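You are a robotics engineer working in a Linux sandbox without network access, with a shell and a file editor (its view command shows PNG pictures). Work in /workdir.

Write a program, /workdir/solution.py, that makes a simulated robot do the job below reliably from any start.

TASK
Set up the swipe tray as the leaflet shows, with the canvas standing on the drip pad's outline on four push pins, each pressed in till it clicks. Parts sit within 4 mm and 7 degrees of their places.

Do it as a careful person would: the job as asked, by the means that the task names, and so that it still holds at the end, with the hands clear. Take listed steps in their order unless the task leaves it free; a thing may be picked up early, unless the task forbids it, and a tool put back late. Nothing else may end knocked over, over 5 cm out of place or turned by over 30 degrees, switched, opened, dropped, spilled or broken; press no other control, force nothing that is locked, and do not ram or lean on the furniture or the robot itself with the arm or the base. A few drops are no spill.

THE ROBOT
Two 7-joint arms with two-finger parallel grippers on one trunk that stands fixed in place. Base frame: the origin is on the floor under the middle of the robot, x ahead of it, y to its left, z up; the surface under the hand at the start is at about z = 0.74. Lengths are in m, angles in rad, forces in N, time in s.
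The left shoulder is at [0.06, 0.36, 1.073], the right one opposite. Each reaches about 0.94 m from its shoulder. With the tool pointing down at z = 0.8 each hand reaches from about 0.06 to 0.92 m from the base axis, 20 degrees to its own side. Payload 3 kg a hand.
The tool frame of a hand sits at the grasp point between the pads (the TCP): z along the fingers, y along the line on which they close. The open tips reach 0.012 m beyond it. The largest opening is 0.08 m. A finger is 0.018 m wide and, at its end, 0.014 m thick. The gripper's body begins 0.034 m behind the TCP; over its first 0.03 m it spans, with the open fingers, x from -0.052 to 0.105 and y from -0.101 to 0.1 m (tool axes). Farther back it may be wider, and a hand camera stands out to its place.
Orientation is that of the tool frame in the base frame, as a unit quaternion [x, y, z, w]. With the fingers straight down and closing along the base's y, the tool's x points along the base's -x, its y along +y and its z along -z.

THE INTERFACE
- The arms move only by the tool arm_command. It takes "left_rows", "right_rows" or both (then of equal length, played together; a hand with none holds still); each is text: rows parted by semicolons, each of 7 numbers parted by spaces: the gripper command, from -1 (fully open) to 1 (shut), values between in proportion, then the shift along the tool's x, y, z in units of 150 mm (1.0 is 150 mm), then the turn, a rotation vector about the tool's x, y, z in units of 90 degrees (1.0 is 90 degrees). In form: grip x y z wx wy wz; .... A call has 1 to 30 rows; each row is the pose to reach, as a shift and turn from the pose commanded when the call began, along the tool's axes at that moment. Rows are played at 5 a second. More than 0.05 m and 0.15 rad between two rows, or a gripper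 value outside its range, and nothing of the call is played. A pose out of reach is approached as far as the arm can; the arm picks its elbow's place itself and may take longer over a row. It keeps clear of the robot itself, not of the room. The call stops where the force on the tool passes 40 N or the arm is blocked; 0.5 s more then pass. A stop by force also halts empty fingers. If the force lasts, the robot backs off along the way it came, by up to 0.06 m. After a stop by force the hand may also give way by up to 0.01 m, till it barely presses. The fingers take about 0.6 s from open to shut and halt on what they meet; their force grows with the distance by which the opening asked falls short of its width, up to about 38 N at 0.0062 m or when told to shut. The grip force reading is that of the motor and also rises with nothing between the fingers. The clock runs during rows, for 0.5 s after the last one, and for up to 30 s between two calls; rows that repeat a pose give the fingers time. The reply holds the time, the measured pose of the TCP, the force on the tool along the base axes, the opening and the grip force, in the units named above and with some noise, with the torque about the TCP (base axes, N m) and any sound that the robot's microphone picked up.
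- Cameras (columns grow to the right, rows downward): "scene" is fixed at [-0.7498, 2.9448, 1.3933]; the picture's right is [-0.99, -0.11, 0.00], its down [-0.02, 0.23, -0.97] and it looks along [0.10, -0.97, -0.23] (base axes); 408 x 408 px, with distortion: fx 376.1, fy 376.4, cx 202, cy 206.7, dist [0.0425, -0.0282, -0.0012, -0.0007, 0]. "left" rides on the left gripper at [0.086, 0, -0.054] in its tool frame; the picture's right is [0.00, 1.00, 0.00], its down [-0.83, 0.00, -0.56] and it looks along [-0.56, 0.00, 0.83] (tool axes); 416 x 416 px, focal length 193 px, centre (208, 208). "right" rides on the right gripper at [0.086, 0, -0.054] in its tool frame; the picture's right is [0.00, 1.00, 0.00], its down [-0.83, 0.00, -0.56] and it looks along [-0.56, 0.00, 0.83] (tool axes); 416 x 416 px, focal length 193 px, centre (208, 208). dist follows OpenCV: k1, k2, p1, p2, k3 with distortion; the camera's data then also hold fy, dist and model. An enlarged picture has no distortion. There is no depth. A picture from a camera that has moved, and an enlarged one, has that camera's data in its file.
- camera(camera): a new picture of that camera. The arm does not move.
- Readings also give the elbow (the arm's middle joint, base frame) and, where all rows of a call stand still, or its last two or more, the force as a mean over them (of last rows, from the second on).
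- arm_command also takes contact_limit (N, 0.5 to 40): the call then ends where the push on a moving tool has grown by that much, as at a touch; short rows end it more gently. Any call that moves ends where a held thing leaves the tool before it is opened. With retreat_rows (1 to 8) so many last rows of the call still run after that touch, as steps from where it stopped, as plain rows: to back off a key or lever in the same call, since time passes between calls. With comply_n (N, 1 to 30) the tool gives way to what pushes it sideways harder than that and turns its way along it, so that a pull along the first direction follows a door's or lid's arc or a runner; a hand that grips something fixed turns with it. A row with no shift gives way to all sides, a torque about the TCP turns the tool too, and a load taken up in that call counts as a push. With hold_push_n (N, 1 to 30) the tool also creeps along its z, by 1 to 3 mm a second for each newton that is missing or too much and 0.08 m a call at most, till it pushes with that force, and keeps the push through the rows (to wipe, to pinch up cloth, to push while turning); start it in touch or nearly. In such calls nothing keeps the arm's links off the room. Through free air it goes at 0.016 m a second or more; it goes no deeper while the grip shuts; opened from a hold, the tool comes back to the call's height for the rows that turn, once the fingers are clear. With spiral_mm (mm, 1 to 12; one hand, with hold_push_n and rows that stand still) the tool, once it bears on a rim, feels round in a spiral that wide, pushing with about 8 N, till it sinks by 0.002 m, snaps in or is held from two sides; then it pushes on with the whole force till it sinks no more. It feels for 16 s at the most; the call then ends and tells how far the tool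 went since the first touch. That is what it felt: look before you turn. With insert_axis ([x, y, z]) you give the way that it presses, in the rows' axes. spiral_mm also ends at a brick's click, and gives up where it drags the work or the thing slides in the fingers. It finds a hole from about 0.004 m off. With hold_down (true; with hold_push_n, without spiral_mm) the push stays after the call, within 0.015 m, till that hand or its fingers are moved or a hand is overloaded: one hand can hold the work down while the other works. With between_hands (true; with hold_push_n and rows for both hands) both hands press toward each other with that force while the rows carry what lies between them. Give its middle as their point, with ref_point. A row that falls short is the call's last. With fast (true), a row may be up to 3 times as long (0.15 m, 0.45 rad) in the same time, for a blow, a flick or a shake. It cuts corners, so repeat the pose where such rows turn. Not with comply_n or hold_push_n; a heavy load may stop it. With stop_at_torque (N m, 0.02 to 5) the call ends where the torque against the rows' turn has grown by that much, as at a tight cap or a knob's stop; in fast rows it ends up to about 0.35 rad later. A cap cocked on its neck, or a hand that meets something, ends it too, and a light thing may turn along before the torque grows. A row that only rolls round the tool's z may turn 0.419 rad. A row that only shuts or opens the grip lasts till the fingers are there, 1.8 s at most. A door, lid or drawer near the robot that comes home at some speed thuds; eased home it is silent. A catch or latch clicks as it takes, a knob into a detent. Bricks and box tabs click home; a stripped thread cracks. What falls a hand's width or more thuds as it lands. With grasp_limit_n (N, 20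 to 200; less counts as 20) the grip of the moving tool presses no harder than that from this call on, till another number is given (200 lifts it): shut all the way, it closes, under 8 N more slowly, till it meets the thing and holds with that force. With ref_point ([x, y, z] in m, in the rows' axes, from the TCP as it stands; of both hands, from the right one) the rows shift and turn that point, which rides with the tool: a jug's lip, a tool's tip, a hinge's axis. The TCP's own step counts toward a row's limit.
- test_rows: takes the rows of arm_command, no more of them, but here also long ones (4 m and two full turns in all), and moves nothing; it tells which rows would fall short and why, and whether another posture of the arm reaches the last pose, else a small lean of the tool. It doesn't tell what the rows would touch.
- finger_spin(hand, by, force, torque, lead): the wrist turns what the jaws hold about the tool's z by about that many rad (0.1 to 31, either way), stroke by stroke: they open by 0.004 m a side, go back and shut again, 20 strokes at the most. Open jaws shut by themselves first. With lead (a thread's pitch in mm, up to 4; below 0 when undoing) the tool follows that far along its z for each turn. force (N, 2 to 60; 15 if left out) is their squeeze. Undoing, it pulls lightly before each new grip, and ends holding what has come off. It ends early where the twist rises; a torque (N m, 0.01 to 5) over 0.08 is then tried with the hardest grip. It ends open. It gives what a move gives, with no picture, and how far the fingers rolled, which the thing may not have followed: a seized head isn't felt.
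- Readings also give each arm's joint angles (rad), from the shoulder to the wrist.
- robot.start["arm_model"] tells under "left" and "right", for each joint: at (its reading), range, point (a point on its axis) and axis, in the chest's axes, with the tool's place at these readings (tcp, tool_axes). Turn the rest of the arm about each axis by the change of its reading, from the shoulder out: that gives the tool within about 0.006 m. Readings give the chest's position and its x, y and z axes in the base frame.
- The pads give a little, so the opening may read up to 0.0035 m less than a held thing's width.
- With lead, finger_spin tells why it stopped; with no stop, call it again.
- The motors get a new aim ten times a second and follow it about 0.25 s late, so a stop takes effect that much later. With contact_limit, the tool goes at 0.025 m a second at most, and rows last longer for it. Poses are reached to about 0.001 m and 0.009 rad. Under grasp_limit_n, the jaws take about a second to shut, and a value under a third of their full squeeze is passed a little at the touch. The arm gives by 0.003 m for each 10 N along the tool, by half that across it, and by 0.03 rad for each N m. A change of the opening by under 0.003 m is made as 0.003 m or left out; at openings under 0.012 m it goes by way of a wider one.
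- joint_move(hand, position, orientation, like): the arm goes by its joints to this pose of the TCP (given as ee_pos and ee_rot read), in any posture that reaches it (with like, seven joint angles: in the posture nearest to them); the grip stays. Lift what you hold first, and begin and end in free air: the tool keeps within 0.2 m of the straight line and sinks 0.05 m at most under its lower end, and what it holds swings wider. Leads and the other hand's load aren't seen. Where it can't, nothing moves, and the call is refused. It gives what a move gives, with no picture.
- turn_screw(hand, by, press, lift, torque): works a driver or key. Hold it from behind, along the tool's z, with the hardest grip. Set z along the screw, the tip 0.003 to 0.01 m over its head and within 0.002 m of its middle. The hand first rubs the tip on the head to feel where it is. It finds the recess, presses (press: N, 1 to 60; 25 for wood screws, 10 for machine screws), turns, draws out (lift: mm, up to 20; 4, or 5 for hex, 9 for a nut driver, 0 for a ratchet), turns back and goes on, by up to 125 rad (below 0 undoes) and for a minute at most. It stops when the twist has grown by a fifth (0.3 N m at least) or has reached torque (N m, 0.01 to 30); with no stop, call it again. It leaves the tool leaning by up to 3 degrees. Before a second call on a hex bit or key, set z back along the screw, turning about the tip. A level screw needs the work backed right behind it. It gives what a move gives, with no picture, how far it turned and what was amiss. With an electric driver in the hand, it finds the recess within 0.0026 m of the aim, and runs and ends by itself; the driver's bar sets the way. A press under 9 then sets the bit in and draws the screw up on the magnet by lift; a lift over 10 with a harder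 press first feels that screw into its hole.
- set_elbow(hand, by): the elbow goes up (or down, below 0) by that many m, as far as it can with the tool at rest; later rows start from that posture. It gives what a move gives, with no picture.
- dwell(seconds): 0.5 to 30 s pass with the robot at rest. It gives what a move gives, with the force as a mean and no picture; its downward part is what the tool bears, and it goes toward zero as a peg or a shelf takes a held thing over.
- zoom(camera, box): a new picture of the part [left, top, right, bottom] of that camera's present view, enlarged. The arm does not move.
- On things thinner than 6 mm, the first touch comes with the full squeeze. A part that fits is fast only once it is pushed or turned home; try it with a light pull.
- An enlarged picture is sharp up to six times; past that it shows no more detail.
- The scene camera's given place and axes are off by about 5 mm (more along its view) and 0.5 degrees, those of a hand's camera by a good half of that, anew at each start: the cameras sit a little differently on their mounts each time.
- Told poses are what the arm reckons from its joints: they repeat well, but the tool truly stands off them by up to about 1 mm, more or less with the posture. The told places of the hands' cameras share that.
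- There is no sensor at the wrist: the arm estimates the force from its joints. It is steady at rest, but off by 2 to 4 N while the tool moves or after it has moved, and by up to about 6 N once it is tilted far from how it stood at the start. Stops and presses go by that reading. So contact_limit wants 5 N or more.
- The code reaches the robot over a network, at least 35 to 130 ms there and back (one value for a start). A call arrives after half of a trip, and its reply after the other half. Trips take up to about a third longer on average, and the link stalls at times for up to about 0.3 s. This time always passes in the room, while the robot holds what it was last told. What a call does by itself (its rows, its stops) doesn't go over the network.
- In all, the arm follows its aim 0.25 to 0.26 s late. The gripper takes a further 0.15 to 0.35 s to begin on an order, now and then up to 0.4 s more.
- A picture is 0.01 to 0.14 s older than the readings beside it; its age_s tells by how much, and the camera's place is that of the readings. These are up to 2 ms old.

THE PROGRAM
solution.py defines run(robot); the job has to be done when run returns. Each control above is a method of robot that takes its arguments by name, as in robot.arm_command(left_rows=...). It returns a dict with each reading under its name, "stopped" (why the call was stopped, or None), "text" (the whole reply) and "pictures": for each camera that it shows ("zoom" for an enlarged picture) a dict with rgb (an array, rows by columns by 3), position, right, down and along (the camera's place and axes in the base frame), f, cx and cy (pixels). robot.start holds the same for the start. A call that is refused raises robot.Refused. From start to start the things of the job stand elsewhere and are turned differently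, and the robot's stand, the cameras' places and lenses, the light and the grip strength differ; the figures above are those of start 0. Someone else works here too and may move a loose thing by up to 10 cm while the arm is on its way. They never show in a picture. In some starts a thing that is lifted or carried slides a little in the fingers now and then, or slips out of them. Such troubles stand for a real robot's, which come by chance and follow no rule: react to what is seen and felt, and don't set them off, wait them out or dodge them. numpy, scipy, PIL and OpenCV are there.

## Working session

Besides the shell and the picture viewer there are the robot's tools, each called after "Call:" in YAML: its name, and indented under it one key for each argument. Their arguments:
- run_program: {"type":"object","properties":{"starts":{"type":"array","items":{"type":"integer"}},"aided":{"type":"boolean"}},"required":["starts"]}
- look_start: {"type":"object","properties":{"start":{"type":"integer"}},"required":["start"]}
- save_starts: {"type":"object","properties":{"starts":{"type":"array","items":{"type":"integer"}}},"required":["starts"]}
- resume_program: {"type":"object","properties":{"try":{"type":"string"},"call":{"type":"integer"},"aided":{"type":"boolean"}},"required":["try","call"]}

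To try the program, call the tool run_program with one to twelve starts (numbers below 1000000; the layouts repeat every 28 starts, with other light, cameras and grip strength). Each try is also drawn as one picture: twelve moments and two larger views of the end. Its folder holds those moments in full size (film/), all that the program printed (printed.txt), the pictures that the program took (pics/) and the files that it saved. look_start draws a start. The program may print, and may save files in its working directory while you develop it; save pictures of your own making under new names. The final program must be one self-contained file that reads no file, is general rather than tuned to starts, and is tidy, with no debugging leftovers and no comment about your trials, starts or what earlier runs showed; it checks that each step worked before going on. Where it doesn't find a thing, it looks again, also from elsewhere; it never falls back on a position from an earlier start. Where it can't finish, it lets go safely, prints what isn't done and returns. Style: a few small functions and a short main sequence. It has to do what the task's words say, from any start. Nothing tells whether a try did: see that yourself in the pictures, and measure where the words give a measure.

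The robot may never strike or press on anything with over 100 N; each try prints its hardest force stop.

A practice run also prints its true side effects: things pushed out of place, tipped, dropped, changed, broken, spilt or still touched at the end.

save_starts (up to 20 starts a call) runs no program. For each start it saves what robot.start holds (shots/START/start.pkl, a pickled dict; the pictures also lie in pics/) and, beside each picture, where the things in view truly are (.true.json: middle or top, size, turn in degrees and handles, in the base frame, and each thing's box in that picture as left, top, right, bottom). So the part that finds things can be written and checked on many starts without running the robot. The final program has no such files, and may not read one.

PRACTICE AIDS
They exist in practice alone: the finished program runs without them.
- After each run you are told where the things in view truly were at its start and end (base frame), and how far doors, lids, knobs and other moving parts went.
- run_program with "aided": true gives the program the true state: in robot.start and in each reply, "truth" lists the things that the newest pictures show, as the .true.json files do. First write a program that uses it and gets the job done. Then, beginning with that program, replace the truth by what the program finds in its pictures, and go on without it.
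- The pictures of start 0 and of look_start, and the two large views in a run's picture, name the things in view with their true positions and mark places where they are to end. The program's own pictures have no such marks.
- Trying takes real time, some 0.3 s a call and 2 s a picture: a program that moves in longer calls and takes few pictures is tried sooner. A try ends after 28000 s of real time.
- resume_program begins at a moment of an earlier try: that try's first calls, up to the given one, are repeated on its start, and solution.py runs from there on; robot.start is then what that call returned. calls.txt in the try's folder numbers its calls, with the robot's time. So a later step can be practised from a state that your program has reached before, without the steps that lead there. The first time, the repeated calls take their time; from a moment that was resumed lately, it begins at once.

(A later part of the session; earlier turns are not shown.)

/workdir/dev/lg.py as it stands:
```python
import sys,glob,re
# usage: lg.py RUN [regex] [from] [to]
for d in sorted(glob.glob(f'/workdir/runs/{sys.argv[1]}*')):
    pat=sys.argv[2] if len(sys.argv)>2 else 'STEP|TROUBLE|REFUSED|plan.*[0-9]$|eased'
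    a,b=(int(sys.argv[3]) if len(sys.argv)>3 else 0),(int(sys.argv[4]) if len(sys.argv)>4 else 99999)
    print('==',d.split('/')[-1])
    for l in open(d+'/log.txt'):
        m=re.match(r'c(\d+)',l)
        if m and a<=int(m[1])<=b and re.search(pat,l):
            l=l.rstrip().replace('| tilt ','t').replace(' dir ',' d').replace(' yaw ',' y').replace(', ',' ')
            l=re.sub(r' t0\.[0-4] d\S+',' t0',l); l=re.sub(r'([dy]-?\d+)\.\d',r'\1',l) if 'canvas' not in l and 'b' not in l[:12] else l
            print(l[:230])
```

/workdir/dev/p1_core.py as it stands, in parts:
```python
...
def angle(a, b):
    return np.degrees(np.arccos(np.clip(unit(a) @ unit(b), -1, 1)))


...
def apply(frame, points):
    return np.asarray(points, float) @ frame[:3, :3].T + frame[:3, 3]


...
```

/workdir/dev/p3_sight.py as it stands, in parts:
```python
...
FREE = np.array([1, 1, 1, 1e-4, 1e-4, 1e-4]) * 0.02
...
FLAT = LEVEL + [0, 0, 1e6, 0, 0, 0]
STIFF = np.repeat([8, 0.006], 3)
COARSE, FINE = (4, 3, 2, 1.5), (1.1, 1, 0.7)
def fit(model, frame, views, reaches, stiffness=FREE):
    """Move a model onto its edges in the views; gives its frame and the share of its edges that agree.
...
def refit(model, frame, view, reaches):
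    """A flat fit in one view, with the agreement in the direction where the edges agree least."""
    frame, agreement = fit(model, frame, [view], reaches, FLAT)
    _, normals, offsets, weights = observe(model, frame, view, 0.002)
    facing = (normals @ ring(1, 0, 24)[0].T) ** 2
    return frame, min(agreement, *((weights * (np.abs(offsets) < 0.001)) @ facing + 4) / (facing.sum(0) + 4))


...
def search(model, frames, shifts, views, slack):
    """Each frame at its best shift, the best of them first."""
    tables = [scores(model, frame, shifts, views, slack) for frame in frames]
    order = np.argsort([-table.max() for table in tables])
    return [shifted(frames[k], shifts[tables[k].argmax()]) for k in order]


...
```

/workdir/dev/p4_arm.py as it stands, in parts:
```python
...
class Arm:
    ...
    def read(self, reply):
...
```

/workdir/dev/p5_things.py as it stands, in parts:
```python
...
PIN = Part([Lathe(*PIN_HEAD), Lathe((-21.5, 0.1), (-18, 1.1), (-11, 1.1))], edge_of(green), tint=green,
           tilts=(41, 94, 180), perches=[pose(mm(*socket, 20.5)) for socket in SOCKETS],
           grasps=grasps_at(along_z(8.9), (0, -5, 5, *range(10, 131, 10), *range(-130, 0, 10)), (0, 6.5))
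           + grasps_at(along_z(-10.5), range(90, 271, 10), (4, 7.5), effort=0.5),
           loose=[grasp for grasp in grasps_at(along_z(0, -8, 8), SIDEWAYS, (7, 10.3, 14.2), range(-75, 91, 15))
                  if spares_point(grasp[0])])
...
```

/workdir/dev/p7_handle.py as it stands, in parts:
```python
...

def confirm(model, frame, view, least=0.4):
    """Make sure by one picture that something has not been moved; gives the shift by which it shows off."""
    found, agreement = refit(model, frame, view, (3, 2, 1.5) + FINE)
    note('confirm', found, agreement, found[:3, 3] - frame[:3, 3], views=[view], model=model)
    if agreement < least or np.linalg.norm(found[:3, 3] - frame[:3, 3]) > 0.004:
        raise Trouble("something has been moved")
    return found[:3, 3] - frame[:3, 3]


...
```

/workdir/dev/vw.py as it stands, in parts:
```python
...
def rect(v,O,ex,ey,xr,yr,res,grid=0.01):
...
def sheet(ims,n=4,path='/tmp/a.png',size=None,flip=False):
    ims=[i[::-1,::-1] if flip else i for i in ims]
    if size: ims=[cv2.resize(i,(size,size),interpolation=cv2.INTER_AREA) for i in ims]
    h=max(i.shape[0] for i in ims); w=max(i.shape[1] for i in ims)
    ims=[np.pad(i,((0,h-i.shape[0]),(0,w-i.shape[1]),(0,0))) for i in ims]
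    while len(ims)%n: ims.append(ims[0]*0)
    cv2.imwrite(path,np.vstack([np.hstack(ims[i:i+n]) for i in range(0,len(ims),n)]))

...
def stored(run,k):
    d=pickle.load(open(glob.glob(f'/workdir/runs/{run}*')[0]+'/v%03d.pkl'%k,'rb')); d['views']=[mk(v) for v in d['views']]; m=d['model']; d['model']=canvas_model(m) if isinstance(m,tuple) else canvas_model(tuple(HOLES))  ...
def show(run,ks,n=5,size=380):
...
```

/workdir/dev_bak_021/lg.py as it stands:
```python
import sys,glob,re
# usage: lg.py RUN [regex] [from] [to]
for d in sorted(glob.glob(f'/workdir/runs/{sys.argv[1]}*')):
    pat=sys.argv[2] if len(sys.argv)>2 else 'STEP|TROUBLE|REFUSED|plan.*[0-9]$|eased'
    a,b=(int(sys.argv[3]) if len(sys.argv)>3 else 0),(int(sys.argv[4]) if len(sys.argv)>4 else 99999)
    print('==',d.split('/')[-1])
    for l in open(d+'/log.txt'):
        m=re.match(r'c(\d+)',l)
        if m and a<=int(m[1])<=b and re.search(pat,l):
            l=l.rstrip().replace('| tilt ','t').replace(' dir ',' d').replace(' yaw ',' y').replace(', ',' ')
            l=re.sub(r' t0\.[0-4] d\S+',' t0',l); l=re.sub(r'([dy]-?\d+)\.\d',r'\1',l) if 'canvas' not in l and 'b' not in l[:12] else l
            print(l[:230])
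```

```bash
cd /workdir && python3 - <<'E'
from dev.ed import *
rep('p3_sight.py',"    frame, agreement = fit(model, frame, [view], reaches, FLAT)\n    _, normals","    frame, agreement = fit(model, frame, [view], reaches, FLAT + STIFF / 4)\n    _, normals")
rep('p7_handle.py',"view, least=0.4)","view, least=0.33)")
E
python3 dev/lg.py 026 'TROUBLE|left the|board moved' | cut -c1-150
```

```text
== 026_start1
c80     joint_move ['stopped (left hand): the held thing left the tool; the commanded pose ']
c80 TROUBLE the pin has slipped out read:598 < swing:635 < travel:718 < deliver:1454 < lay_off:1515 < advance:1535 < install:1545 < pin_canvas:1620 < 
c145     arm_command ['stopped in row 1 (left hand): the held thing left the tool; the comman']
c145 TROUBLE the pin has slipped out read:598 < play:615 < move:621 < set_down:1351 < deliver:1463 < lay_off:1515 < advance:1535 < install:1545 < pin_
c162 TROUBLE the canvas cannot be gripped where it lies advance:1533 < install:1545 < lay_canvas:1557 < pin_canvas:1614 < persist:1913
c282     joint_move ['stopped (left hand): the held thing left the tool; the commanded pose ']
c282 TROUBLE the pin has slipped out read:598 < swing:635 < travel:718 < deliver:1454 < lay_off:1515 < advance:1535 < install:1545 < pin_canvas:1620 <
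c766     arm_command ['stopped in row 2 (right hand): the held thing left the tool; the comma']
c766 TROUBLE the umber pot has slipped out read:598 < play:615 < move:621 < reach:724 < pick:1440 < advance:1534 < install:1545 < put_in:1757 < persis
== 026_start2
c233     joint_move ['heard: thud' 'stopped (left hand): the held thing left the tool; the commanded pose ']
c233 TROUBLE the pin has slipped out read:598 < swing:635 < travel:718 < deliver:1454 < lay_off:1515 < advance:1535 < install:1545 < pin_canvas:1620 <
== 026_start5
c173 TROUBLE the pin has met something on its way down set_down:1356 < deliver:1463 < lay_off:1515 < advance:1535 < install:1545 < pin_canvas:1620 < p
c198 TROUBLE the pin has met something on its way down set_down:1356 < deliver:1463 < lay_off:1515 < regroup:1785 < persist:1910
c232     joint_move ['stopped (left hand): the held thing left the tool; the commanded pose ']
c232 TROUBLE the pin has slipped out read:598 < swing:635 < travel:718 < deliver:1454 < lay_off:1515 < advance:1535 < install:1545 < pin_canvas:1620 <
c654 TROUBLE something has been moved confirm:1317 < pick:1433 < advance:1534 < install:1545 < put_in:1757 < persist:1913
== 026_start6
c105     arm_command ['stopped in row 2 (left hand): the held thing left the tool; the comman']
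c105 TROUBLE the pin has slipped out read:598 < play:615 < move:621 < set_down:1351 < deliver:1463 < lay_off:1515 < advance:1535 < install:1545 < pin_
c400     joint_move ['stopped (left hand): the held thing left the tool; the commanded pose ']
c400 TROUBLE the pin has slipped out read:598 < swing:635 < travel:718 < deliver:1454 < lay_off:1515 < advance:1535 < install:1545 < pin_canvas:1620 <
c430     joint_move ['stopped (left hand): the held thing left the tool; the commanded pose ']
c430 TROUBLE the pin has slipped out read:598 < swing:635 < travel:718 < deliver:1454 < lay_off:1515 < advance:1535 < install:1545 < pin_canvas:1620 <
c491 TROUBLE the pin is not where it was inspect:1304 < install:1542 < pin_canvas:1620 < persist:1913
c686     joint_move ['stopped (right hand): the held thing left the tool; the commanded pose']
c686 TROUBLE the copper pot has slipped out read:598 < swing:635 < travel:718 < deliver:1454 < lay_off:1515 < advance:1535 < install:1545 < put_in:175
c857 TROUBLE something has been moved confirm:1317 < pick:1433 < advance:1534 < install:1545 < put_in:1757 < persist:1913
c881     arm_command ['stopped in row 2 (right hand): the held thing left the tool; the comma']
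c881 TROUBLE the card has slipped out read:598 < play:615 < move:621 < reach:724 < pick:1440 < advance:1534 < install:1545 < put_in:1757 < persist:191
c921 TROUBLE the card is not where it was inspect:1304 < install:1542 < put_in:1757 < persist:1913
c989 TROUBLE the card is not where it was inspect:1304 < install:1542 < put_in:1757 < persist:1913
c1057 TROUBLE the card is not where it was inspect:1304 < install:1542 < put_in:1757 < persist:1913
c1127 TROUBLE the card is not where it was inspect:1304 < install:1542 < put_in:1757 < persist:1913
== 026_start8
c442     arm_command ['heard: thud' 'stopped in row 1 (right hand): the held thing left the tool; the comma']
c442 TROUBLE the navy pot has slipped out read:598 < play:615 < move:621 < reach:724 < travel:717 < deliver:1454 < lay_off:1515 < advance:1535 < insta
c513 TROUBLE the navy pot is not to be found find:1012 < put_in:1756 < persist:1913
c585 TROUBLE the navy pot is not where it was inspect:1304 < install:1542 < put_in:1757 < persist:1913
c654 TROUBLE the navy pot is not to be found find:1012 < put_in:1756 < persist:1913
c717 TROUBLE the navy pot is not to be found find:1012 < put_in:1756 < persist:1913
c779 TROUBLE the navy pot is not to be found find:1012 < put_in:1756 < persist:1913
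== 026_start9
c277     arm_command ['stopped in row 1 (left hand): the held thing left the tool; the comman']
c277 TROUBLE the pin has slipped out read:598 < play:615 < move:621 < set_down:1351 < deliver:1463 < lay_off:1515 < advance:1535 < install:1545 < pin_
c322 TROUBLE a pin does not click pin_canvas:1621 < persist:1913
c364 TROUBLE a pin does not click pin_canvas:1621 < persist:1913
c422 TROUBLE the pin is not where it was inspect:1304 < install:1542 < pin_canvas:1620 < persist:1913
c473 TROUBLE something has been moved confirm:1317 < press_in:1583 < deliver:1463 < lay_off:1515 < advance:1535 < install:1545 < pin_canvas:1620 < per
c513 TROUBLE something has been moved confirm:1317 < press_in:1583 < deliver:1463 < lay_off:1515 < advance:1535 < install:1545 < pin_canvas:1620 < per
```

```bash
cd /workdir && python3 dev/lg.py 026_start8 '.' 425 460 | cut -c1-200; sed -n 436,446p runs/026_start8/calls.txt | cut -c1-260; ls runs/026_start8/ | grep -v pkl; ls runs/026_start8/film
```

```text
== 026_start8
c429 inspect teal pot [721.1 -4.2 775.7 t0 y0] 0.7333 [0.2 -0.2 0.6] [np.float64(0.73)] ERR [0.1 -0.2 0.7] [-0.0 0.1 0.1] tilt 0/0.2/0.1 #81
c429 STEP put_in navy pot 0 138.3
c434 inspect navy pot [490.6 -294.7 771.1 t0 y-15] 0.7935 [-4.0 0.1 -1.5] [] ERR [0.6 0.3 0.1] [4.6 0.2 1.5] tilt 0/0.3/0.0 #82
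c434 plan navy pot 0 right 1.468
c438 confirm [490.5 -294.6 771.1 t0 y6] 0.6921 [-0.1 0.1 -0.0] #83
c440 gripped right navy pot [490.2 -294.8 791.2 t179.6 d153 y-15] [0.5 -0.2 20.1 t179.8 d140 y-15] 0.04999 0.0489 4
c442     arm_command ['heard: thud' 'stopped in row 1 (right hand): the held thing left the tool; the comma']
c442 TROUBLE the navy pot has slipped out read:598 < play:615 < move:621 < reach:724 < travel:717 < deliver:1454 < lay_off:1515 < advance:1535 < install:1545 < put_in:1757 < persist:1913
c449 board [578.4 -35.5 753.8 t0 y0.0] 0.8018 0.7991 [0.7 -1.1 -0.0] #84
c456 survey (-50 -300) [577.7 -34.5 753.8 t0 y0] #85
436 751.8 s arm_command
437 753.8 s arm_command
438 753.9 s zoom
439 756.6 s arm_command
440 758.6 s arm_command
441 759.7 s arm_command
442 760.5 s arm_command
443 761.6 s dwell
444 762.7 s dwell
445 763.9 s arm_command
446 764.9 s arm_command
calls.txt
film
film.png
log.txt
pics
printed.txt
solution.py
00_0s.png
01_39s.png
02_112s.png
03_159s.png
04_229s.png
05_322s.png
06_494s.png
07_686s.png
08_849s.png
09_995s.png
10_1236s.png
11_1406s.png
```

View /workdir/runs/026_start8/film.png

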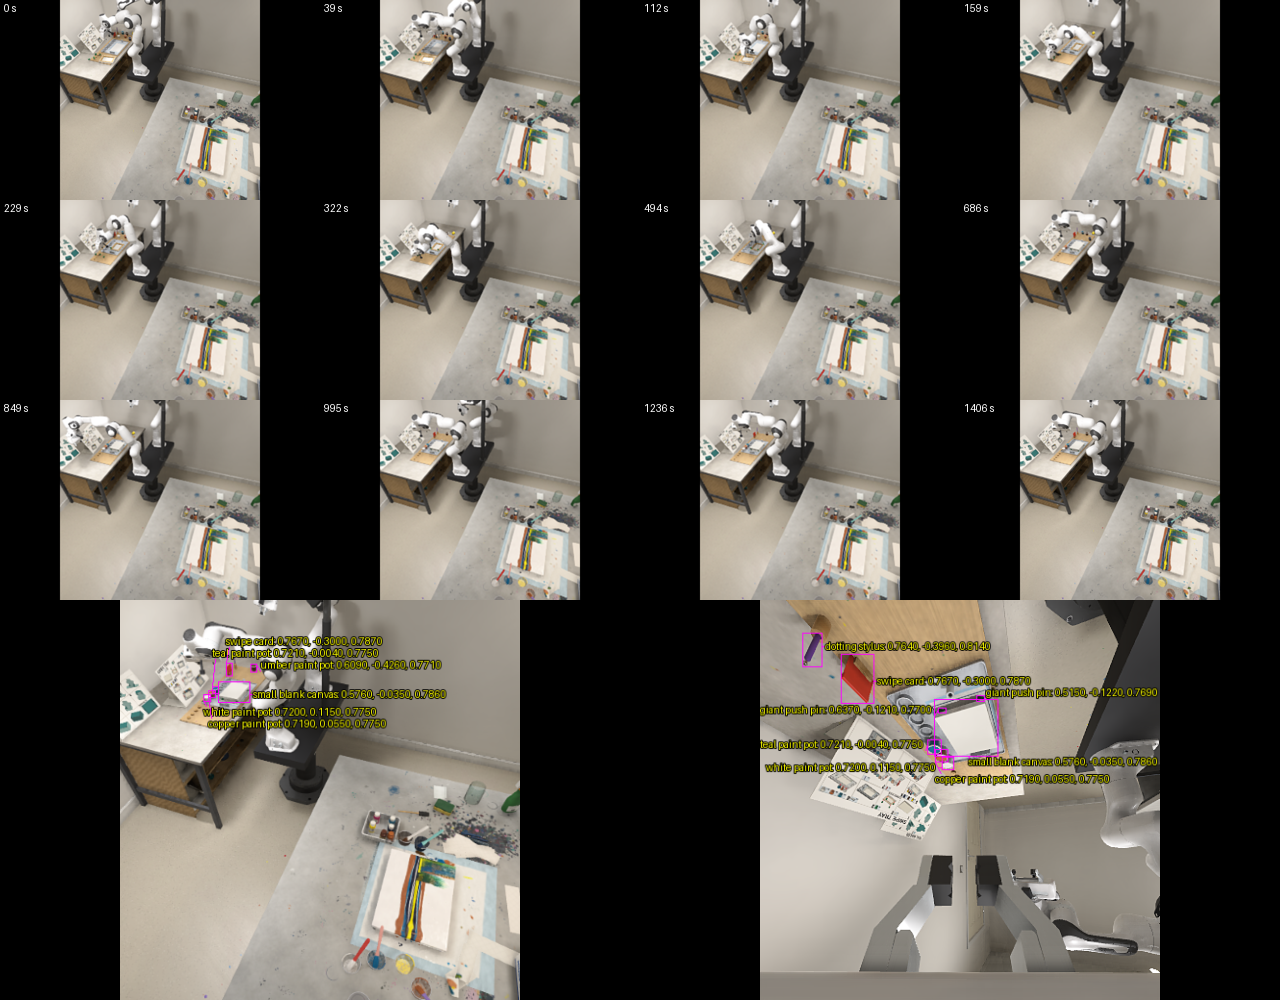

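```bash
cd /workdir && python3 dev/lg.py 026_start9 'STEP|TROUBLE|inspect|found|gripped|eased|feel|in hand|over|confirm|plan' 255 520 | cut -c1-175 | sed 's/np.float64//g; s/ERR.*#/#/' | head -90
```

```text
== 026_start9
c255 STEP pin_canvas 3 0 84.88
c259 inspect canvas [378.5 14.8 760.9 t0 y-89.7] 0.6041 [0.6 -0.7 -0.1] [] #49
c263 inspect pin [595.8 308.2 760.6 t94.1 d-99 y116] 0.7444 [0.9 0.2 -0.8] [] #50
c263 plan pin 0 left inf
c263 plan pin 0 right inf
c263 plan pin 1 left 3.314
c267 confirm [595.8 308.5 760.6 t94.1 d-99 y80] 0.6741 [-0.0 0.3 0.0] #51
c269 gripped left pin [593.4 297.1 765.9 t155.9 d79 y80] [8.2 0.5 9.5 t110.0 d179 y-179] 0.02208 0.0207 4
c275 in hand pin [8.3 0.2 9.7 t110.1 d179 y-179] 0.5074 0.5074 [0.1 -0.3 0.2] 0.108 0.0207 #53
c275 over [485.7 370.4 766.5 t41.0 d-119 y-119] [483.4 368.7 834.0 t151.1 d-118 y59] 8
c277 TROUBLE the pin has slipped out read:598 < play:615 < move:621 < set_down:1351 < deliver:1463 < lay_off:1515 < advance:1535 < install:1545 < pin_canvas:1620 < persist:191
c290 found pin 0 [440.2 102.9 781.4 t180.0 d0 y180] 0.8968 [476.2 351.3 761.4 t94.0 d60 y-120] 0.5678
c290 STEP pin_canvas 3 1 97.5
c294 inspect canvas [378.6 14.5 761.0 t0 y-89.8] 0.6066 [0.1 -0.2 0.1] [] #56
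c294 inspect pin [439.4 101.1 782.1 t1.3 d63 y-0] 0.7389 [-0.8 -1.7 0.7] [] #57
c298 inspect pin [439.4 100.8 782.8 t0.6 d-14 y4] 0.7262 [0.1 -0.4 0.7] [] #58
c302 inspect canvas [378.4 14.6 760.9 t0 y-89.8] 0.6082 [-0.2 0.1 -0.0] [] #59
c302 inspect pin [439.2 101.2 781.8 t0.8 d57 y-2] 0.7245 [-0.2 0.4 -1.0] [] #60
c306 inspect pin [439.5 100.7 782.6 t0.6 d-27 y1] 0.7206 [0.3 -0.5 0.8] [] #61
c310 inspect canvas [378.4 14.5 761.1 t0 y-89.8] 0.6045 [0.1 -0.2 0.2] [] #62
c310 inspect pin [439.1 101.0 782.5 t1.1 d53 y3] 0.7376 [-0.4 0.2 -0.2] [] #63
c314 inspect pin [439.6 101.0 782.7 t0.5 d-24 y7] 0.7169 [0.5 0.0 0.3] [] #64
c318 inspect canvas [378.4 14.6 761.2 t0 y-89.8] 0.6088 [-0.0 0.1 0.1] [] #65
c318 inspect pin [439.1 101.1 782.6 t1.1 d62 y5] 0.7392 [-0.5 0.1 -0.1] [] #66
c322 inspect pin [439.5 100.6 782.7 t0.6 d-40 y1] 0.7205 [0.4 -0.5 0.1] [] #67
c322 TROUBLE a pin does not click pin_canvas:1621 < persist:1913
c332 found pin 0 [440.9 100.5 781.6 t180.0 d0 y180] 0.8936 [473.3 348.9 761.4 t94.0 d-120 y60] 0.6879
c332 STEP pin_canvas 3 2 130.4
c336 inspect canvas [378.5 14.5 761.1 t0 y-89.8] 0.6077 [0.1 -0.1 -0.2] [] #70
c336 inspect pin [439.1 101.0 782.6 t1.0 d48 y-7] 0.728 [-1.8 0.5 1.0] [] #71
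c340 inspect pin [439.6 100.8 782.8 t0.6 d-20 y5] 0.7147 [0.5 -0.2 0.2] [] #72
c344 inspect canvas [378.4 14.5 761.2 t0 y-89.8] 0.6076 [-0.1 -0.0 0.1] [] #73
c344 inspect pin [439.1 101.0 782.5 t0.7 d65 y0] 0.7288 [-0.5 0.2 -0.3] [] #74
c348 inspect pin [439.4 100.8 782.7 t0.7 d-12 y4] 0.7067 [0.4 -0.2 0.2] [] #75
c352 inspect canvas [378.5 14.6 761.0 t0 y-89.8] 0.6096 [0.1 0.1 -0.2] [] #76
c352 inspect pin [439.2 101.2 782.2 t1.3 d58 y-0] 0.7353 [-0.2 0.4 -0.5] [] #77
c356 inspect pin [439.6 100.7 782.9 t0.5 d-30 y-0] 0.7296 [0.3 -0.5 0.7] [] #78
c360 inspect canvas [378.5 14.4 761.0 t0 y-89.8] 0.6144 [-0.0 -0.2 0.0] [] #79
c360 inspect pin [439.1 101.0 782.8 t0.9 d55 y-1] 0.7302 [-0.5 0.3 -0.1] [] #80
c364 inspect pin [439.6 100.6 782.6 t0.6 d-26 y3] 0.7197 [0.5 -0.3 -0.2] [] #81
c364 TROUBLE a pin does not click pin_canvas:1621 < persist:1913
c374 found canvas 0 [376.2 15.3 762.0 t0 y-90.0] 0.6161 [365.3 156.9 761.2 t0 y0.0] 0.3444
c380 found pin 0 [440.2 102.9 782.0 t180.0 d0 y180] 0.9213 [407.8 272.1 761.4 t94.0 d-140 y40] 0.5582 [476.2 351.3 761.4 t94.0 d60 y-120] 0.5375
c387 found white pot 0 [504.4 -259.5 772.2 t0 y0] 0.9362 [425.2 -97.5 775.0 t80.0 d40 y40] 0.6541
c387 found copper pot 0 [407.2 -245.1 772.2 t0 y0] 0.9052 [558.4 -263.1 788.0 t0 y0] 0.6041
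c393 found teal pot 0 [515.9 -387.9 772.2 t0 y0] 0.9357
c399 found navy pot 0 [326.1 -446.2 762.2 t80.0 d-100 y-100] 0.7407
c399 found umber pot 0 [433.1 -438.3 763.2 t0 y0] 0.7561 [559.1 -355.5 771.2 t80.0 d-60 y-60] 0.5765
c405 found yellow pot 0 [296.6 -317.8 772.2 t0 y0] 0.9242 [408.2 -245.8 772.2 t0 y0] 0.4248
c405 found card 0 [568.8 -249.2 787.7 t0 y0] 0.9852 [604.6 -267.0 743.8 t88.0 d-100 y-100] 0.303
c405 found stylus 0 [567.3 -345.2 814.7 t0 y0] 0.6207
c405 STEP pin_canvas 3 3 189.7
c410 inspect canvas [378.2 14.5 760.6 t0 y-89.8] 0.5709 [2.0 -0.8 -1.4] [] #89
c410 inspect pin [439.3 100.9 782.1 t0.6 d-5 y6] 0.8299 [-0.8 -1.9 0.1] [] #90
c414 inspect pin [439.6 100.8 782.6 t0.5 d-18 y-3] 0.7312 [0.2 -0.1 0.5] [] #91
c418 inspect canvas [378.1 14.3 760.9 t0 y90.2] 0.569 [-0.1 -0.2 0.3] [] #92
c418 inspect pin [439.1 100.9 782.1 t0 y-1] 0.8424 [-0.5 0.1 -0.5] [] #93
c422 inspect pin [439.6 101.0 782.9 t0.6 d-16 y-3] 0.7329 [-0.0 0.2 0.3] [] #94
c422 TROUBLE the pin is not where it was inspect:1304 < install:1542 < pin_canvas:1620 < persist:1913
c432 found pin 0 [440.9 -72.3 780.9 t180.0 d0 y180] 0.9608 [473.3 348.9 761.4 t94.0 d-120 y60] 0.7055
c432 STEP pin_canvas 3 4 209.7
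c436 inspect canvas [378.5 14.4 761.0 t0 y-89.8] 0.609 [0.4 0.1 0.1] [] #97
c436 inspect pin [439.8 -72.0 782.0 t0 y-13] 0.7682 [-1.1 0.4 1.2] [] #98
c440 inspect pin [407.4 273.5 760.9 t94.3 d-140 y48] 0.7223 [-0.4 1.4 -0.6] [] #99
c440 plan pin 0 left inf
c440 plan pin 0 right inf
c440 plan pin 1 left 3.771
c444 confirm [407.6 274.3 760.9 t94.3 d-141 y38] 0.6984 [0.2 0.8 -0.0] #100
c446 gripped left pin [398.4 266.6 766.5 t155.7 d38 y39] [8.0 0.3 9.8 t110.1 d-179 y-179] 0.02208 0.0205 4
c452 in hand pin [8.1 -0.0 10.0 t110.3 d179 y-179] 0.7411 0.7411 [0.1 -0.4 0.2] 0.2384 0.0205 #102
c452 over [431.0 315.2 766.5 t41.0 d-119 y-119] [429.4 314.1 833.5 t151.1 d-119 y60] 8
c460 inspect pin [431.0 313.8 765.7 t39.8 d-119 y-114] 0.7407 [-0.0 -0.6 -1.1] [] #103
c460 plan pin 0 left 3.355
c464 confirm [431.1 314.4 765.7 t39.8 d-119 y-119] 0.7529 [0.0 0.6 -0.0] #104
c466 gripped left pin [428.9 308.6 771.6 t150.0 d60 y60] [1.8 -0.7 7.9 t170.2 d-178 y180] 0.02208 0.0205 2
c472 in hand pin [2.1 -0.7 8.1 t170.4 d-179 y180] 0.5858 0.5858 [0.2 -0.0 0.2] 0.1924 0.0205 #106
c472 over [439.1 101.1 781.4 t0 y-44] [439.1 101.6 844.1 t170.4 d-44 y135] 8
c473 confirm [439.9 97.5 769.9 t0 y-45] 0.01097 [0.7 -3.6 0.0] #107
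c473 TROUBLE something has been moved confirm:1317 < press_in:1583 < deliver:1463 < lay_off:1515 < advance:1535 < install:1545 < pin_canvas:1620 < persist:1913
c485 found canvas 0 [376.2 15.3 762.0 t0 y90.0] 0.6529 [365.3 -126.3 761.2 t0 y180.0] 0.3631
c489 in hand pin [2.2 -0.6 8.3 t170.4 d-179 y-180] 0.6014 0.6014 [0.2 0.0 0.2] 0.1661 0.0205 #111
c489 over [486.2 260.4 766.5 t41.0 d0 y0] [492.1 261.0 826.7 t148.9 d-179 y-179] 8
c493 STEP pin_canvas 3 5 236.1
c497 inspect canvas [378.5 14.4 760.8 t0 y-89.8] 0.6006 [2.3 -0.8 -1.2] [] #112
c497 inspect pin [439.8 -71.8 782.2 t0 y-13] 0.7588 [-1.2 0.6 1.3] [] #113
c501 inspect pin [485.2 260.0 765.5 t40.4 d0 y9] 0.6994 [-0.8 -0.2 -1.4] [] #114
c501 plan pin 0 left 2.063
c505 confirm [484.8 260.3 765.5 t40.4 d-0 y-0] 0.81 [-0.3 0.3 -0.0] #115
c507 gripped left pin [491.0 260.2 772.7 t149.4 d179 y-179] [1.4 -0.2 9.1 t170.2 d178 y-179] 0.02208 0.0207 4
```

```bash
cd /workdir && python3 dev/lg.py 026_start9 'inspect canvas|eased' 0 260 | cut -c1-100; python3 dev/lg.py 026_start6 'STEP|TROUBLE|inspect|found|gripped|confirm' 850 1000 | cut -c1-190 | sed 's/np.float64//g'; python3 - <<'E'
from dev.vw import *
import re
ks=[int(l.split('#')[-1]) for l in open('runs/026_start6/log.txt') if 'inspect card' in l][-4:-2]
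show('026_start6',ks,4,450)
E
```

```text
== 026_start9
c46 inspect canvas [405.0 427.8 756.8 t4.0 d90.3 y62.4] 0.6993 [-2.3 -7.3 7.6] [] ERR [0.0 -0.2 -0.2
c67 inspect canvas [377.9 15.2 761.0 t0 y90.1] 0.6398 [0.6 0.1 -0.7] [] ERR [0.9 0.2 0.0] [0.3 0.1 0
c118    eased 0.001764 [0.4 -3.5 2.1] True
c124 inspect canvas [377.8 15.5 760.9 t0 y-89.7] 0.6164 [-0.1 0.2 -0.1] [] ERR [0.8 -0.5 -0.1] [0.9 
c253    eased 0.002312 [1.5 -1.2 2.6] True
c259 inspect canvas [378.5 14.8 760.9 t0 y-89.7] 0.6041 [0.6 -0.7 -0.1] [] ERR [0.5 -0.2 -0.1] [-0.2
== 026_start6
c853 inspect card [718.0 -199.1 787.1 t1.6 d-10 y0] 0.6714 [-0.1 0.1 0.1] [(0.67)] ERR [1.0 0.9 0.1] [1.0 0.8 0.0] tilt 3/1.6/0.0 #166
c857 confirm [718.2 -194.5 787.1 t1.6 d-10 y0] 0.5334 [0.2 4.6 -0.0] #167
c857 TROUBLE something has been moved confirm:1317 < pick:1433 < advance:1534 < install:1545 < put_in:1757 < persist:1913
c870 found card 0 [718.0 -199.2 787.0 t0 y0] 0.9138 [762.5 -194.6 743.2 t88.0 d-90 y-90] 0.3108
c870 STEP put_in card 1 292.6
c874 inspect card [717.8 -199.2 787.2 t2.5 d2 y-0] 0.7381 [-0.3 -0.0 0.1] [(0.74)] ERR [0.8 0.8 0.2] [1.0 0.8 0.0] tilt 3/2.5/0.0 #170
c878 confirm [717.7 -198.6 787.2 t2.5 d2 y-0] 0.5492 [-0.1 0.7 -0.0] #171
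c880 gripped right card [718.8 -218.7 816.1 t174.3 d117 y89] [16.9 0.3 30.6 t174.9 d-1 y90] 0.008 0.008 2
c881 TROUBLE the card has slipped out read:598 < play:615 < move:621 < reach:724 < pick:1440 < advance:1534 < install:1545 < put_in:1757 < persist:1913
c915 found card 3 [753.7 -238.9 752.2 t88.0 d100 y100] 0.4075
c915 STEP put_in card 2 297.4
c921 inspect card [754.6 -238.9 741.4 t61.8 d104 y89] 0.2591 [0.9 -0.0 -10.7] [] ERR [36.6 7.1 -45.6] [35.7 7.1 -34.8] tilt 1/61.8/88.0 #177
c921 TROUBLE the card is not where it was inspect:1304 < install:1542 < put_in:1757 < persist:1913
c984 found card 8 [753.7 -238.9 752.2 t88.0 d100 y100] 0.3229
c984 found stylus 0 [716.3 -295.2 814.0 t0 y0] 0.6196
c984 STEP put_in card 3 306.7
c989 inspect card [753.6 -260.2 750.1 t90.5 d-85 y7] 0.2438 [-0.1 -21.3 -2.0] [] ERR [35.6 -14.2 -36.9] [35.7 7.1 -34.8] tilt 1/90.5/88.0 #188
c989 TROUBLE the card is not where it was inspect:1304 < install:1542 < put_in:1757 < persist:1913
```

```bash
cd /workdir && python3 - <<'E'
import glob,re
for d in sorted(glob.glob('runs/02[256]*')):
    L=open(d+'/log.txt').read().split('\n')
    for i,l in enumerate(L):
        if 'TROUBLE' in l and 'slipped' in l:
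            name=re.search(r'the (.*) has',l)[1]
            prev=[p for p in L[:i] if re.search(' (gripped|over) ',p)][-1]
            nxt=[p for p in L[i:] if ' found '+name in p][:1]
            sh=lambda s: re.sub(r'\.\d+| \| tilt| dir \S+ yaw \S+?(?=\])','',s)
            print(d[5:],l.split()[0],name,l.split('<')[1:4][-1].strip(),'\n    ',sh(prev)[:110],'\n    ',sh(nxt[0])[:90] if nxt else '')
E
```

```text
022_start1 c84 pin advance:1429 
     c77 gripped left pin [544 243 782 179] [-0 0 8 179] 0 0 4  
     c95 found pin [567 239 766 41] 0 
022_start2 c58 canvas advance:1429 
     c50 gripped left canvas [520 273 766 179] [-20 -88 8 179] 0 0 4  
     c68 found canvas [426 19 761 0] 0 [360 -144 761 0] 0 
022_start5 c287 pin advance:1429 
     c279 gripped left pin [744 537 755 155] [-7 0 9 109] 0 0 2  
     c298 found pin [538 203 763 180] 0 [538 23 769 41] 0 [689 278 760 94] 0 
025_start1 c133 pin reach:724 
     c131 gripped left pin [480 261 766 156] [-8 -0 9 109] 0 0 2  
     c159 found pin 2 [465 227 761 180] 0 [433 11 809 41] 0 
025_start2 c170 pin deliver:1454 
     c167 gripped left pin [534 215 772 149] [1 0 9 170] 0 0 2  
     c182 found pin 0 [548 168 766 41] 0 [487 57 804 180] 0 
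025_start5 c51 canvas reach:724 
     c50 gripped left canvas [523 521 765 179] [-40 -63 9 179] 0 0 8  
     c64 found canvas 0 [487 458 757 0] 0 [737 186 748 0] 0 
025_start6 c300 pin set_down:1351 
     c298 over [637 310 765 41] [639 311 823 165] 8  
     c313 found pin 0 [642 311 760 94] 0 [584 160 807 41] 0 
026_start1 c80 pin deliver:1454 
     c77 gripped left pin [544 244 783 179] [-0 0 9 179] 0 0 4  
     c98 found pin 1 [524 179 761 94] 0 
026_start1 c145 pin set_down:1351 
     c143 over [485 271 766 41] [482 271 834 151] 8  
     c158 found pin 0 [447 270 761 180] 0 
026_start1 c282 pin deliver:1454 
     c279 gripped left pin [350 257 766 157] [8 -0 9 109] 0 0 4  
     c308 found pin 2 [336 249 761 180] 0 
026_start1 c766 umber pot reach:724 
     c765 gripped right umber pot [414 -456 791 179] [0 0 20 179] 0 0 4  
     c780 found umber pot 0 [454 -513 762 80] 0 [451 -549 762 80] 0 
026_start2 c233 pin deliver:1454 
     c230 gripped left pin [697 276 756 155] [-8 0 9 109] 0 0 2  
     c246 found pin 0 [714 333 751 180] 0 [487 63 809 41] 0 
026_start5 c232 pin deliver:1454 
     c229 gripped left pin [577 360 767 165] [-8 0 8 100] 0 0 4  
     c251 found pin 0 [688 389 760 94] 0 [757 533 751 94] 0 [595 407 760 94] 0 [706 378 751 94]
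026_start6 c105 pin set_down:1351 
     c103 over [526 420 765 41] [525 417 833 151] 8  
     c118 found pin 0 [522 412 760 94] 0 
026_start6 c400 pin deliver:1454 
     c397 gripped left pin [618 431 765 155] [-7 0 9 110] 0 0 2  
     c413 found pin 0 [662 415 760 94] 0 [587 163 807 41] 0 
026_start6 c430 pin deliver:1454 
     c427 gripped left pin [649 416 765 165] [-8 0 8 100] 0 0 4  
     c443 found pin 0 [608 419 760 94] 0 [587 163 807 41] 0 
026_start6 c686 copper pot deliver:1454 
     c683 gripped right copper pot [555 -194 790 169] [3 0 19 169] 0 0 4  
     c700 found copper pot 0 [606 -113 773 80] 0 [718 -282 770 80] 0 
026_start6 c881 card reach:724 
     c880 gripped right card [718 -218 816 174] [16 0 30 174] 0 0 2  
     c915 found card 3 [753 -238 752 88] 0 
026_start8 c442 navy pot reach:724 
     c440 gripped right navy pot [490 -294 791 179] [0 -0 20 179] 0 0 4  
     c513 found navy pot 9 
026_start9 c277 pin set_down:1351 
     c275 over [485 370 766 41] [483 368 834 151] 8  
     c290 found pin 0 [440 102 781 180] 0 [476 351 761 94] 0 
```

```bash
cd /workdir && python3 - <<'E'
from dev.vw import *
ims=[]
for run,k in (('026_start8',85),('026_start1',5)):
    for kk in range(k,k+6):
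        d=stored(run,kk)
        if d['args'][0]=='survey': break
    print(d['args'])
    B=d['frame']
    for v in d['views'][:2]:
        ims.append(rect(v,B[:3,3]+[0,0,-0.0128],B[:3,1]*-1,B[:3,0]*-1,(-0.7,0.7),(-0.3,0.4),0.0016,0.05))
sheet(ims,2)
E
```

```text
['survey', '(-50, -300)', '[577.7 -34.5 753.8 | tilt 0.0 dir -21.5 yaw 0.1]']
['survey', '(75, 300)', '[377.9 -83.9 753.8 | tilt 0.0 dir -85.8 yaw 0.3]']
```

View /tmp/a.png

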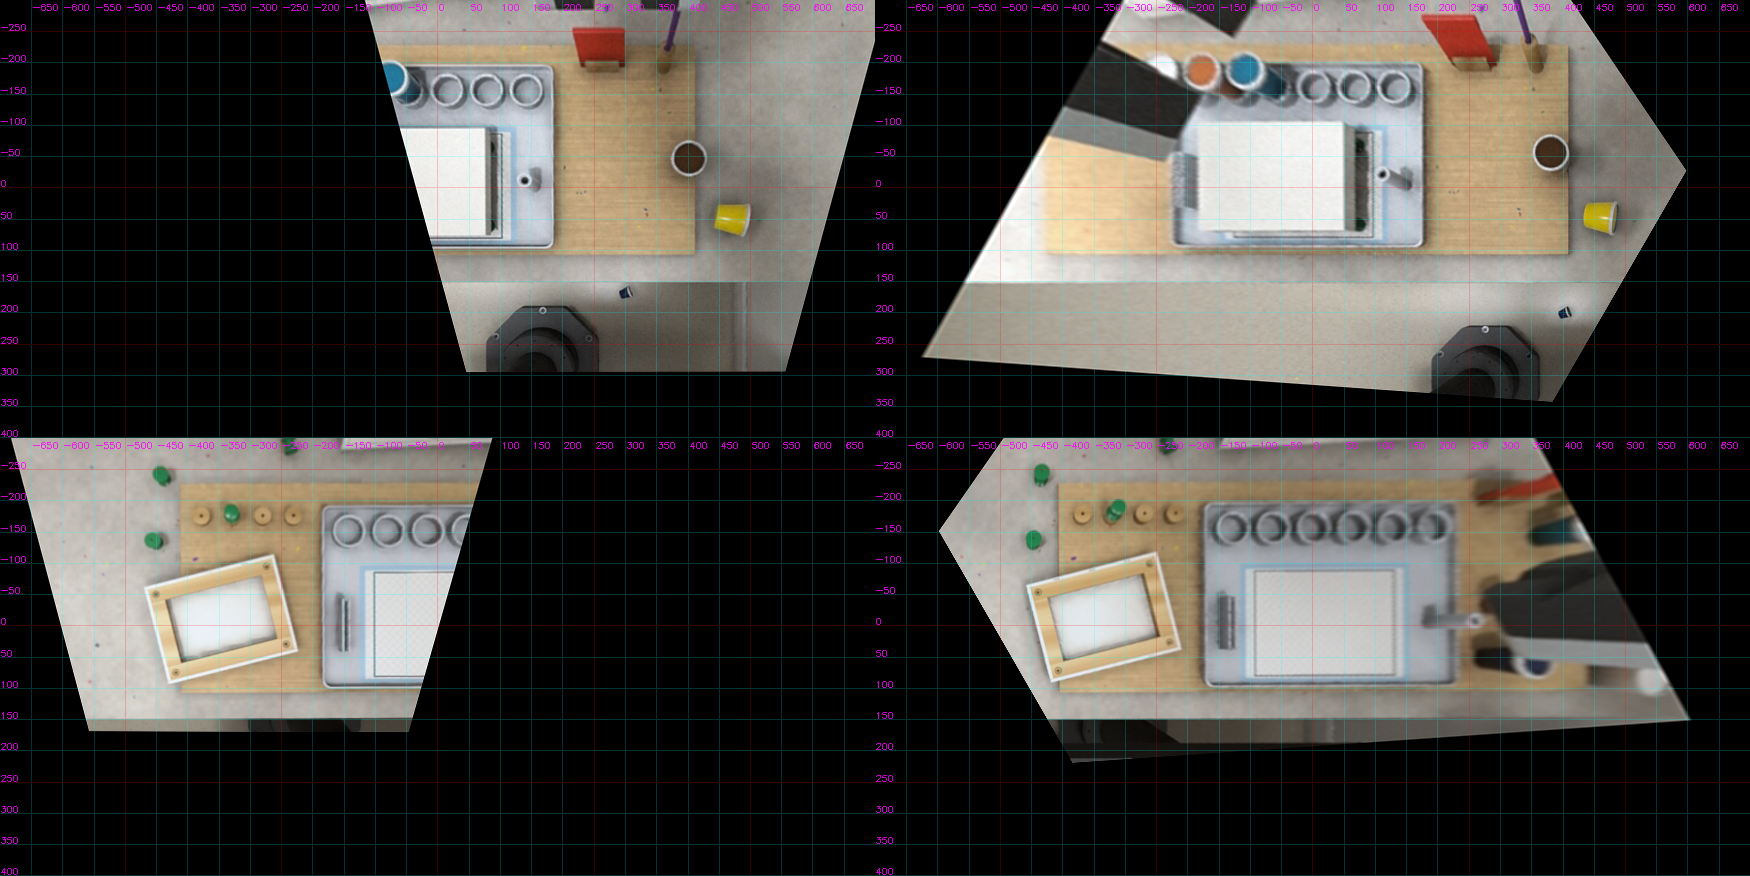

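```bash
cd /workdir && f(){ python3 dev/lg.py $1 "$2" $3 $4 | sed 's/np.float64//g' | cut -c1-200; }; f 026_start1 'inspect|plan|TROUB|found' 156 185; f 026_start5 'gripped|in hand|over|down|TROUB' 145 205;  f 025_start6 'gripped|in hand|over|down|TROUB' 255 285 | head -5
```

```text
== 026_start1
c158 found pin 0 [447.6 270.6 761.5 t180.0 d0 y180] 0.8544
c162 inspect canvas [379.8 -86.0 754.0 t0.6 d28.9 y90.7] 0.5933 [0.9 -1.4 -7.5] [] ERR [1.8 -1.0 -7.0] [0.9 0.4 0.5] tilt 0/0.6/0.3 #30
c162 plan canvas 0 left inf
c162 plan canvas 0 right inf
c162 TROUBLE the canvas cannot be gripped where it lies advance:1533 < install:1545 < lay_canvas:1557 < pin_canvas:1614 < persist:1913
c172 found canvas 0 [376.7 -83.4 762.3 t0 y-90.0] 0.4551 [246.0 -116.1 749.5 t0 y70.0] 0.2606
c178 found pin 1 [447.6 270.6 761.5 t180.0 d0 y180] 0.865 [606.0 353.4 757.8 t41.0 d-140 y-140] 0.8523 [660.0 155.4 752.8 t94.0 d-160 y20] 0.7235 [524.9 179.4 761.8 t94.0 d-120 y60] 0.584
c185 found white pot 0 [294.6 -516.2 763.5 t0 y0] 0.9375 [384.6 -278.6 771.5 t80.0 d140 y140] 0.6089
== 026_start5
c147 gripped left pin [580.5 371.6 765.2 t155.1 d-60 y119] [-8.9 0.1 9.5 t109.8 d0 y0] 0.02208 0.0208 2
c153 in hand pin [0.2 -0.0 6.0 t127.9 d-0 y-7] 0.3125 0.8256 [9.1 -0.1 -3.6] 18.15 0.0208 ERR [-6.7 3.2 8.8] [-0.1 -0.6 2.1] tilt 37/23.0/41.1 #31
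c158 in hand pin [0.5 0.1 6.3 t128.0 d-0 y180] 0.7616 0.7616 [0.3 0.1 0.3] 0.07999 0.0208 ERR [-8.2 4.7 6.2] [-7.9 4.4 6.5] tilt 55/41.1/41.1 #33
c158 over [587.0 415.4 765.7 t41.0 d150 y-30] [588.4 414.4 827.1 t169.0 d151 y149] 8
c160 down [0.0 0.0 0.0] [-0.3 0.1 6.4] [1.1 0.2 -0.1]
c163 down [2.5 0.0 0.0] [2.0 -0.0 6.4] [0.7 -1.1 1.7]
c166 down [-2.5 0.0 0.0] [-2.7 0.5 5.8] [1.5 -1.6 1.1]
c169 down [0.0 2.5 0.0] [-0.8 2.2 5.9] [0.9 -0.1 0.5]
c172 down [0.0 -2.5 0.0] [0.3 -2.4 5.4] [0.2 -0.4 0.1]
c173 TROUBLE the pin has met something on its way down set_down:1356 < deliver:1463 < lay_off:1515 < advance:1535 < install:1545 < pin_canvas:1620 < persist:1913
c183 in hand pin [0.3 0.0 6.1 t127.9 d-0 y-180] 0.7176 0.7176 [-0.1 -0.0 -0.1] 0.08601 0.0208 ERR [-9.4 0.5 4.9] [-9.4 0.5 4.9] tilt 59/41.1/41.0 #36
c183 over [587.0 360.4 765.7 t41.0 d-180 y-0] [588.8 359.5 826.6 t169.0 d-178 y179] 8
c185 down [0.0 0.0 0.0] [-0.1 0.0 5.3] [-0.2 -0.6 0.5]
c188 down [2.5 0.0 0.0] [3.1 0.0 5.3] [0.8 0.7 1.2]
c191 down [-2.5 0.0 0.0] [-3.1 -0.4 5.0] [-0.3 -0.7 1.1]
c194 down [0.0 2.5 0.0] [-0.1 2.8 4.8] [1.8 -1.2 1.2]
c197 down [0.0 -2.5 0.0] [0.2 -2.8 4.6] [-0.9 -0.2 0.2]
c198 TROUBLE the pin has met something on its way down set_down:1356 < deliver:1463 < lay_off:1515 < regroup:1785 < persist:1910
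== 025_start6
c257 gripped left pin [578.2 297.5 765.3 t175.4 d-22 y157] [-9.1 -0.2 6.6 t90.0 d0 y121] 0.02208 0.0206 4
c263 in hand pin [-1.7 0.3 0.3 t116.3 d1 y0] 0.4809 0.7893 [7.4 0.6 -6.3] 26.34 0.0206 ERR [-0.8 1.9 8.3] [-0.1 -0.1 -0.4] tilt 39/14.4/40.7 #52
c268 in hand pin [-1.7 0.2 0.3 t116.3 d1 y-180] 0.615 0.615 [-0.0 -0.2 -0.1] 0.09008 0.0206 ERR [-4.1 2.7 5.6] [-4.1 2.9 5.5] tilt 66/40.7/40.7 #54
c268 over [527.4 420.5 765.9 t41.0 d150 y-30] [525.7 420.9 821.3 t157.0 d148 y151] 8
```

```bash
cd /workdir && python3 - <<'E'
from dev.vw import *
ims=[]
for run,k in (('026_start5',31),('025_start6',52)):
    d=stored(run,k); v=d['views'][0]; new,old=d['frames']
    t=min([t for t in d['truth'][0] if 'pin' in t['name']],key=lambda t:np.linalg.norm(np.array(t['centre'])-old[:3,3]))
    print(t)
    for st in (STIFF,STIFF/8,FREE):
        f,a=fit(PIN,old,[v],COARSE+FINE,st); print(round(a,2),(apply(f,[0,0,-.005])-t['centre'])*1000,angle(f[:3,2],Z))
    ims+=[big(v,PIN,old,2),big(v,PIN,new,2)]
sheet(ims,4,size=470,flip=True)
E
```

```text
{'name': 'giant push pin', 'centre': [0.59, 0.414, 0.815], 'size': [0.025, 0.025, 0.033], 'yaw': -49.0, 'tilt': 37, 'foot_top_z': [0.793, 0.838]}
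0.49 [-0.9918 -0.0183  1.2775] 39.98524167972612
0.77 [-1.096  -0.0084  0.378 ] 36.46911089969309
0.7 [-4.9623  2.4816  8.547 ] 29.168064897608073
{'name': 'giant push pin', 'centre': [0.529, 0.418, 0.818], 'size': [0.025, 0.025, 0.033], 'yaw': -41.0, 'tilt': 39, 'foot_top_z': [0.796, 0.841]}
0.48 [-0.1115  0.2695 -0.5967] 40.26616554918304
0.59 [-0.1358  0.6675 -0.9899] 38.18924211775254
0.72 [-0.2378  0.7326  0.1613] 38.79404582264542
```

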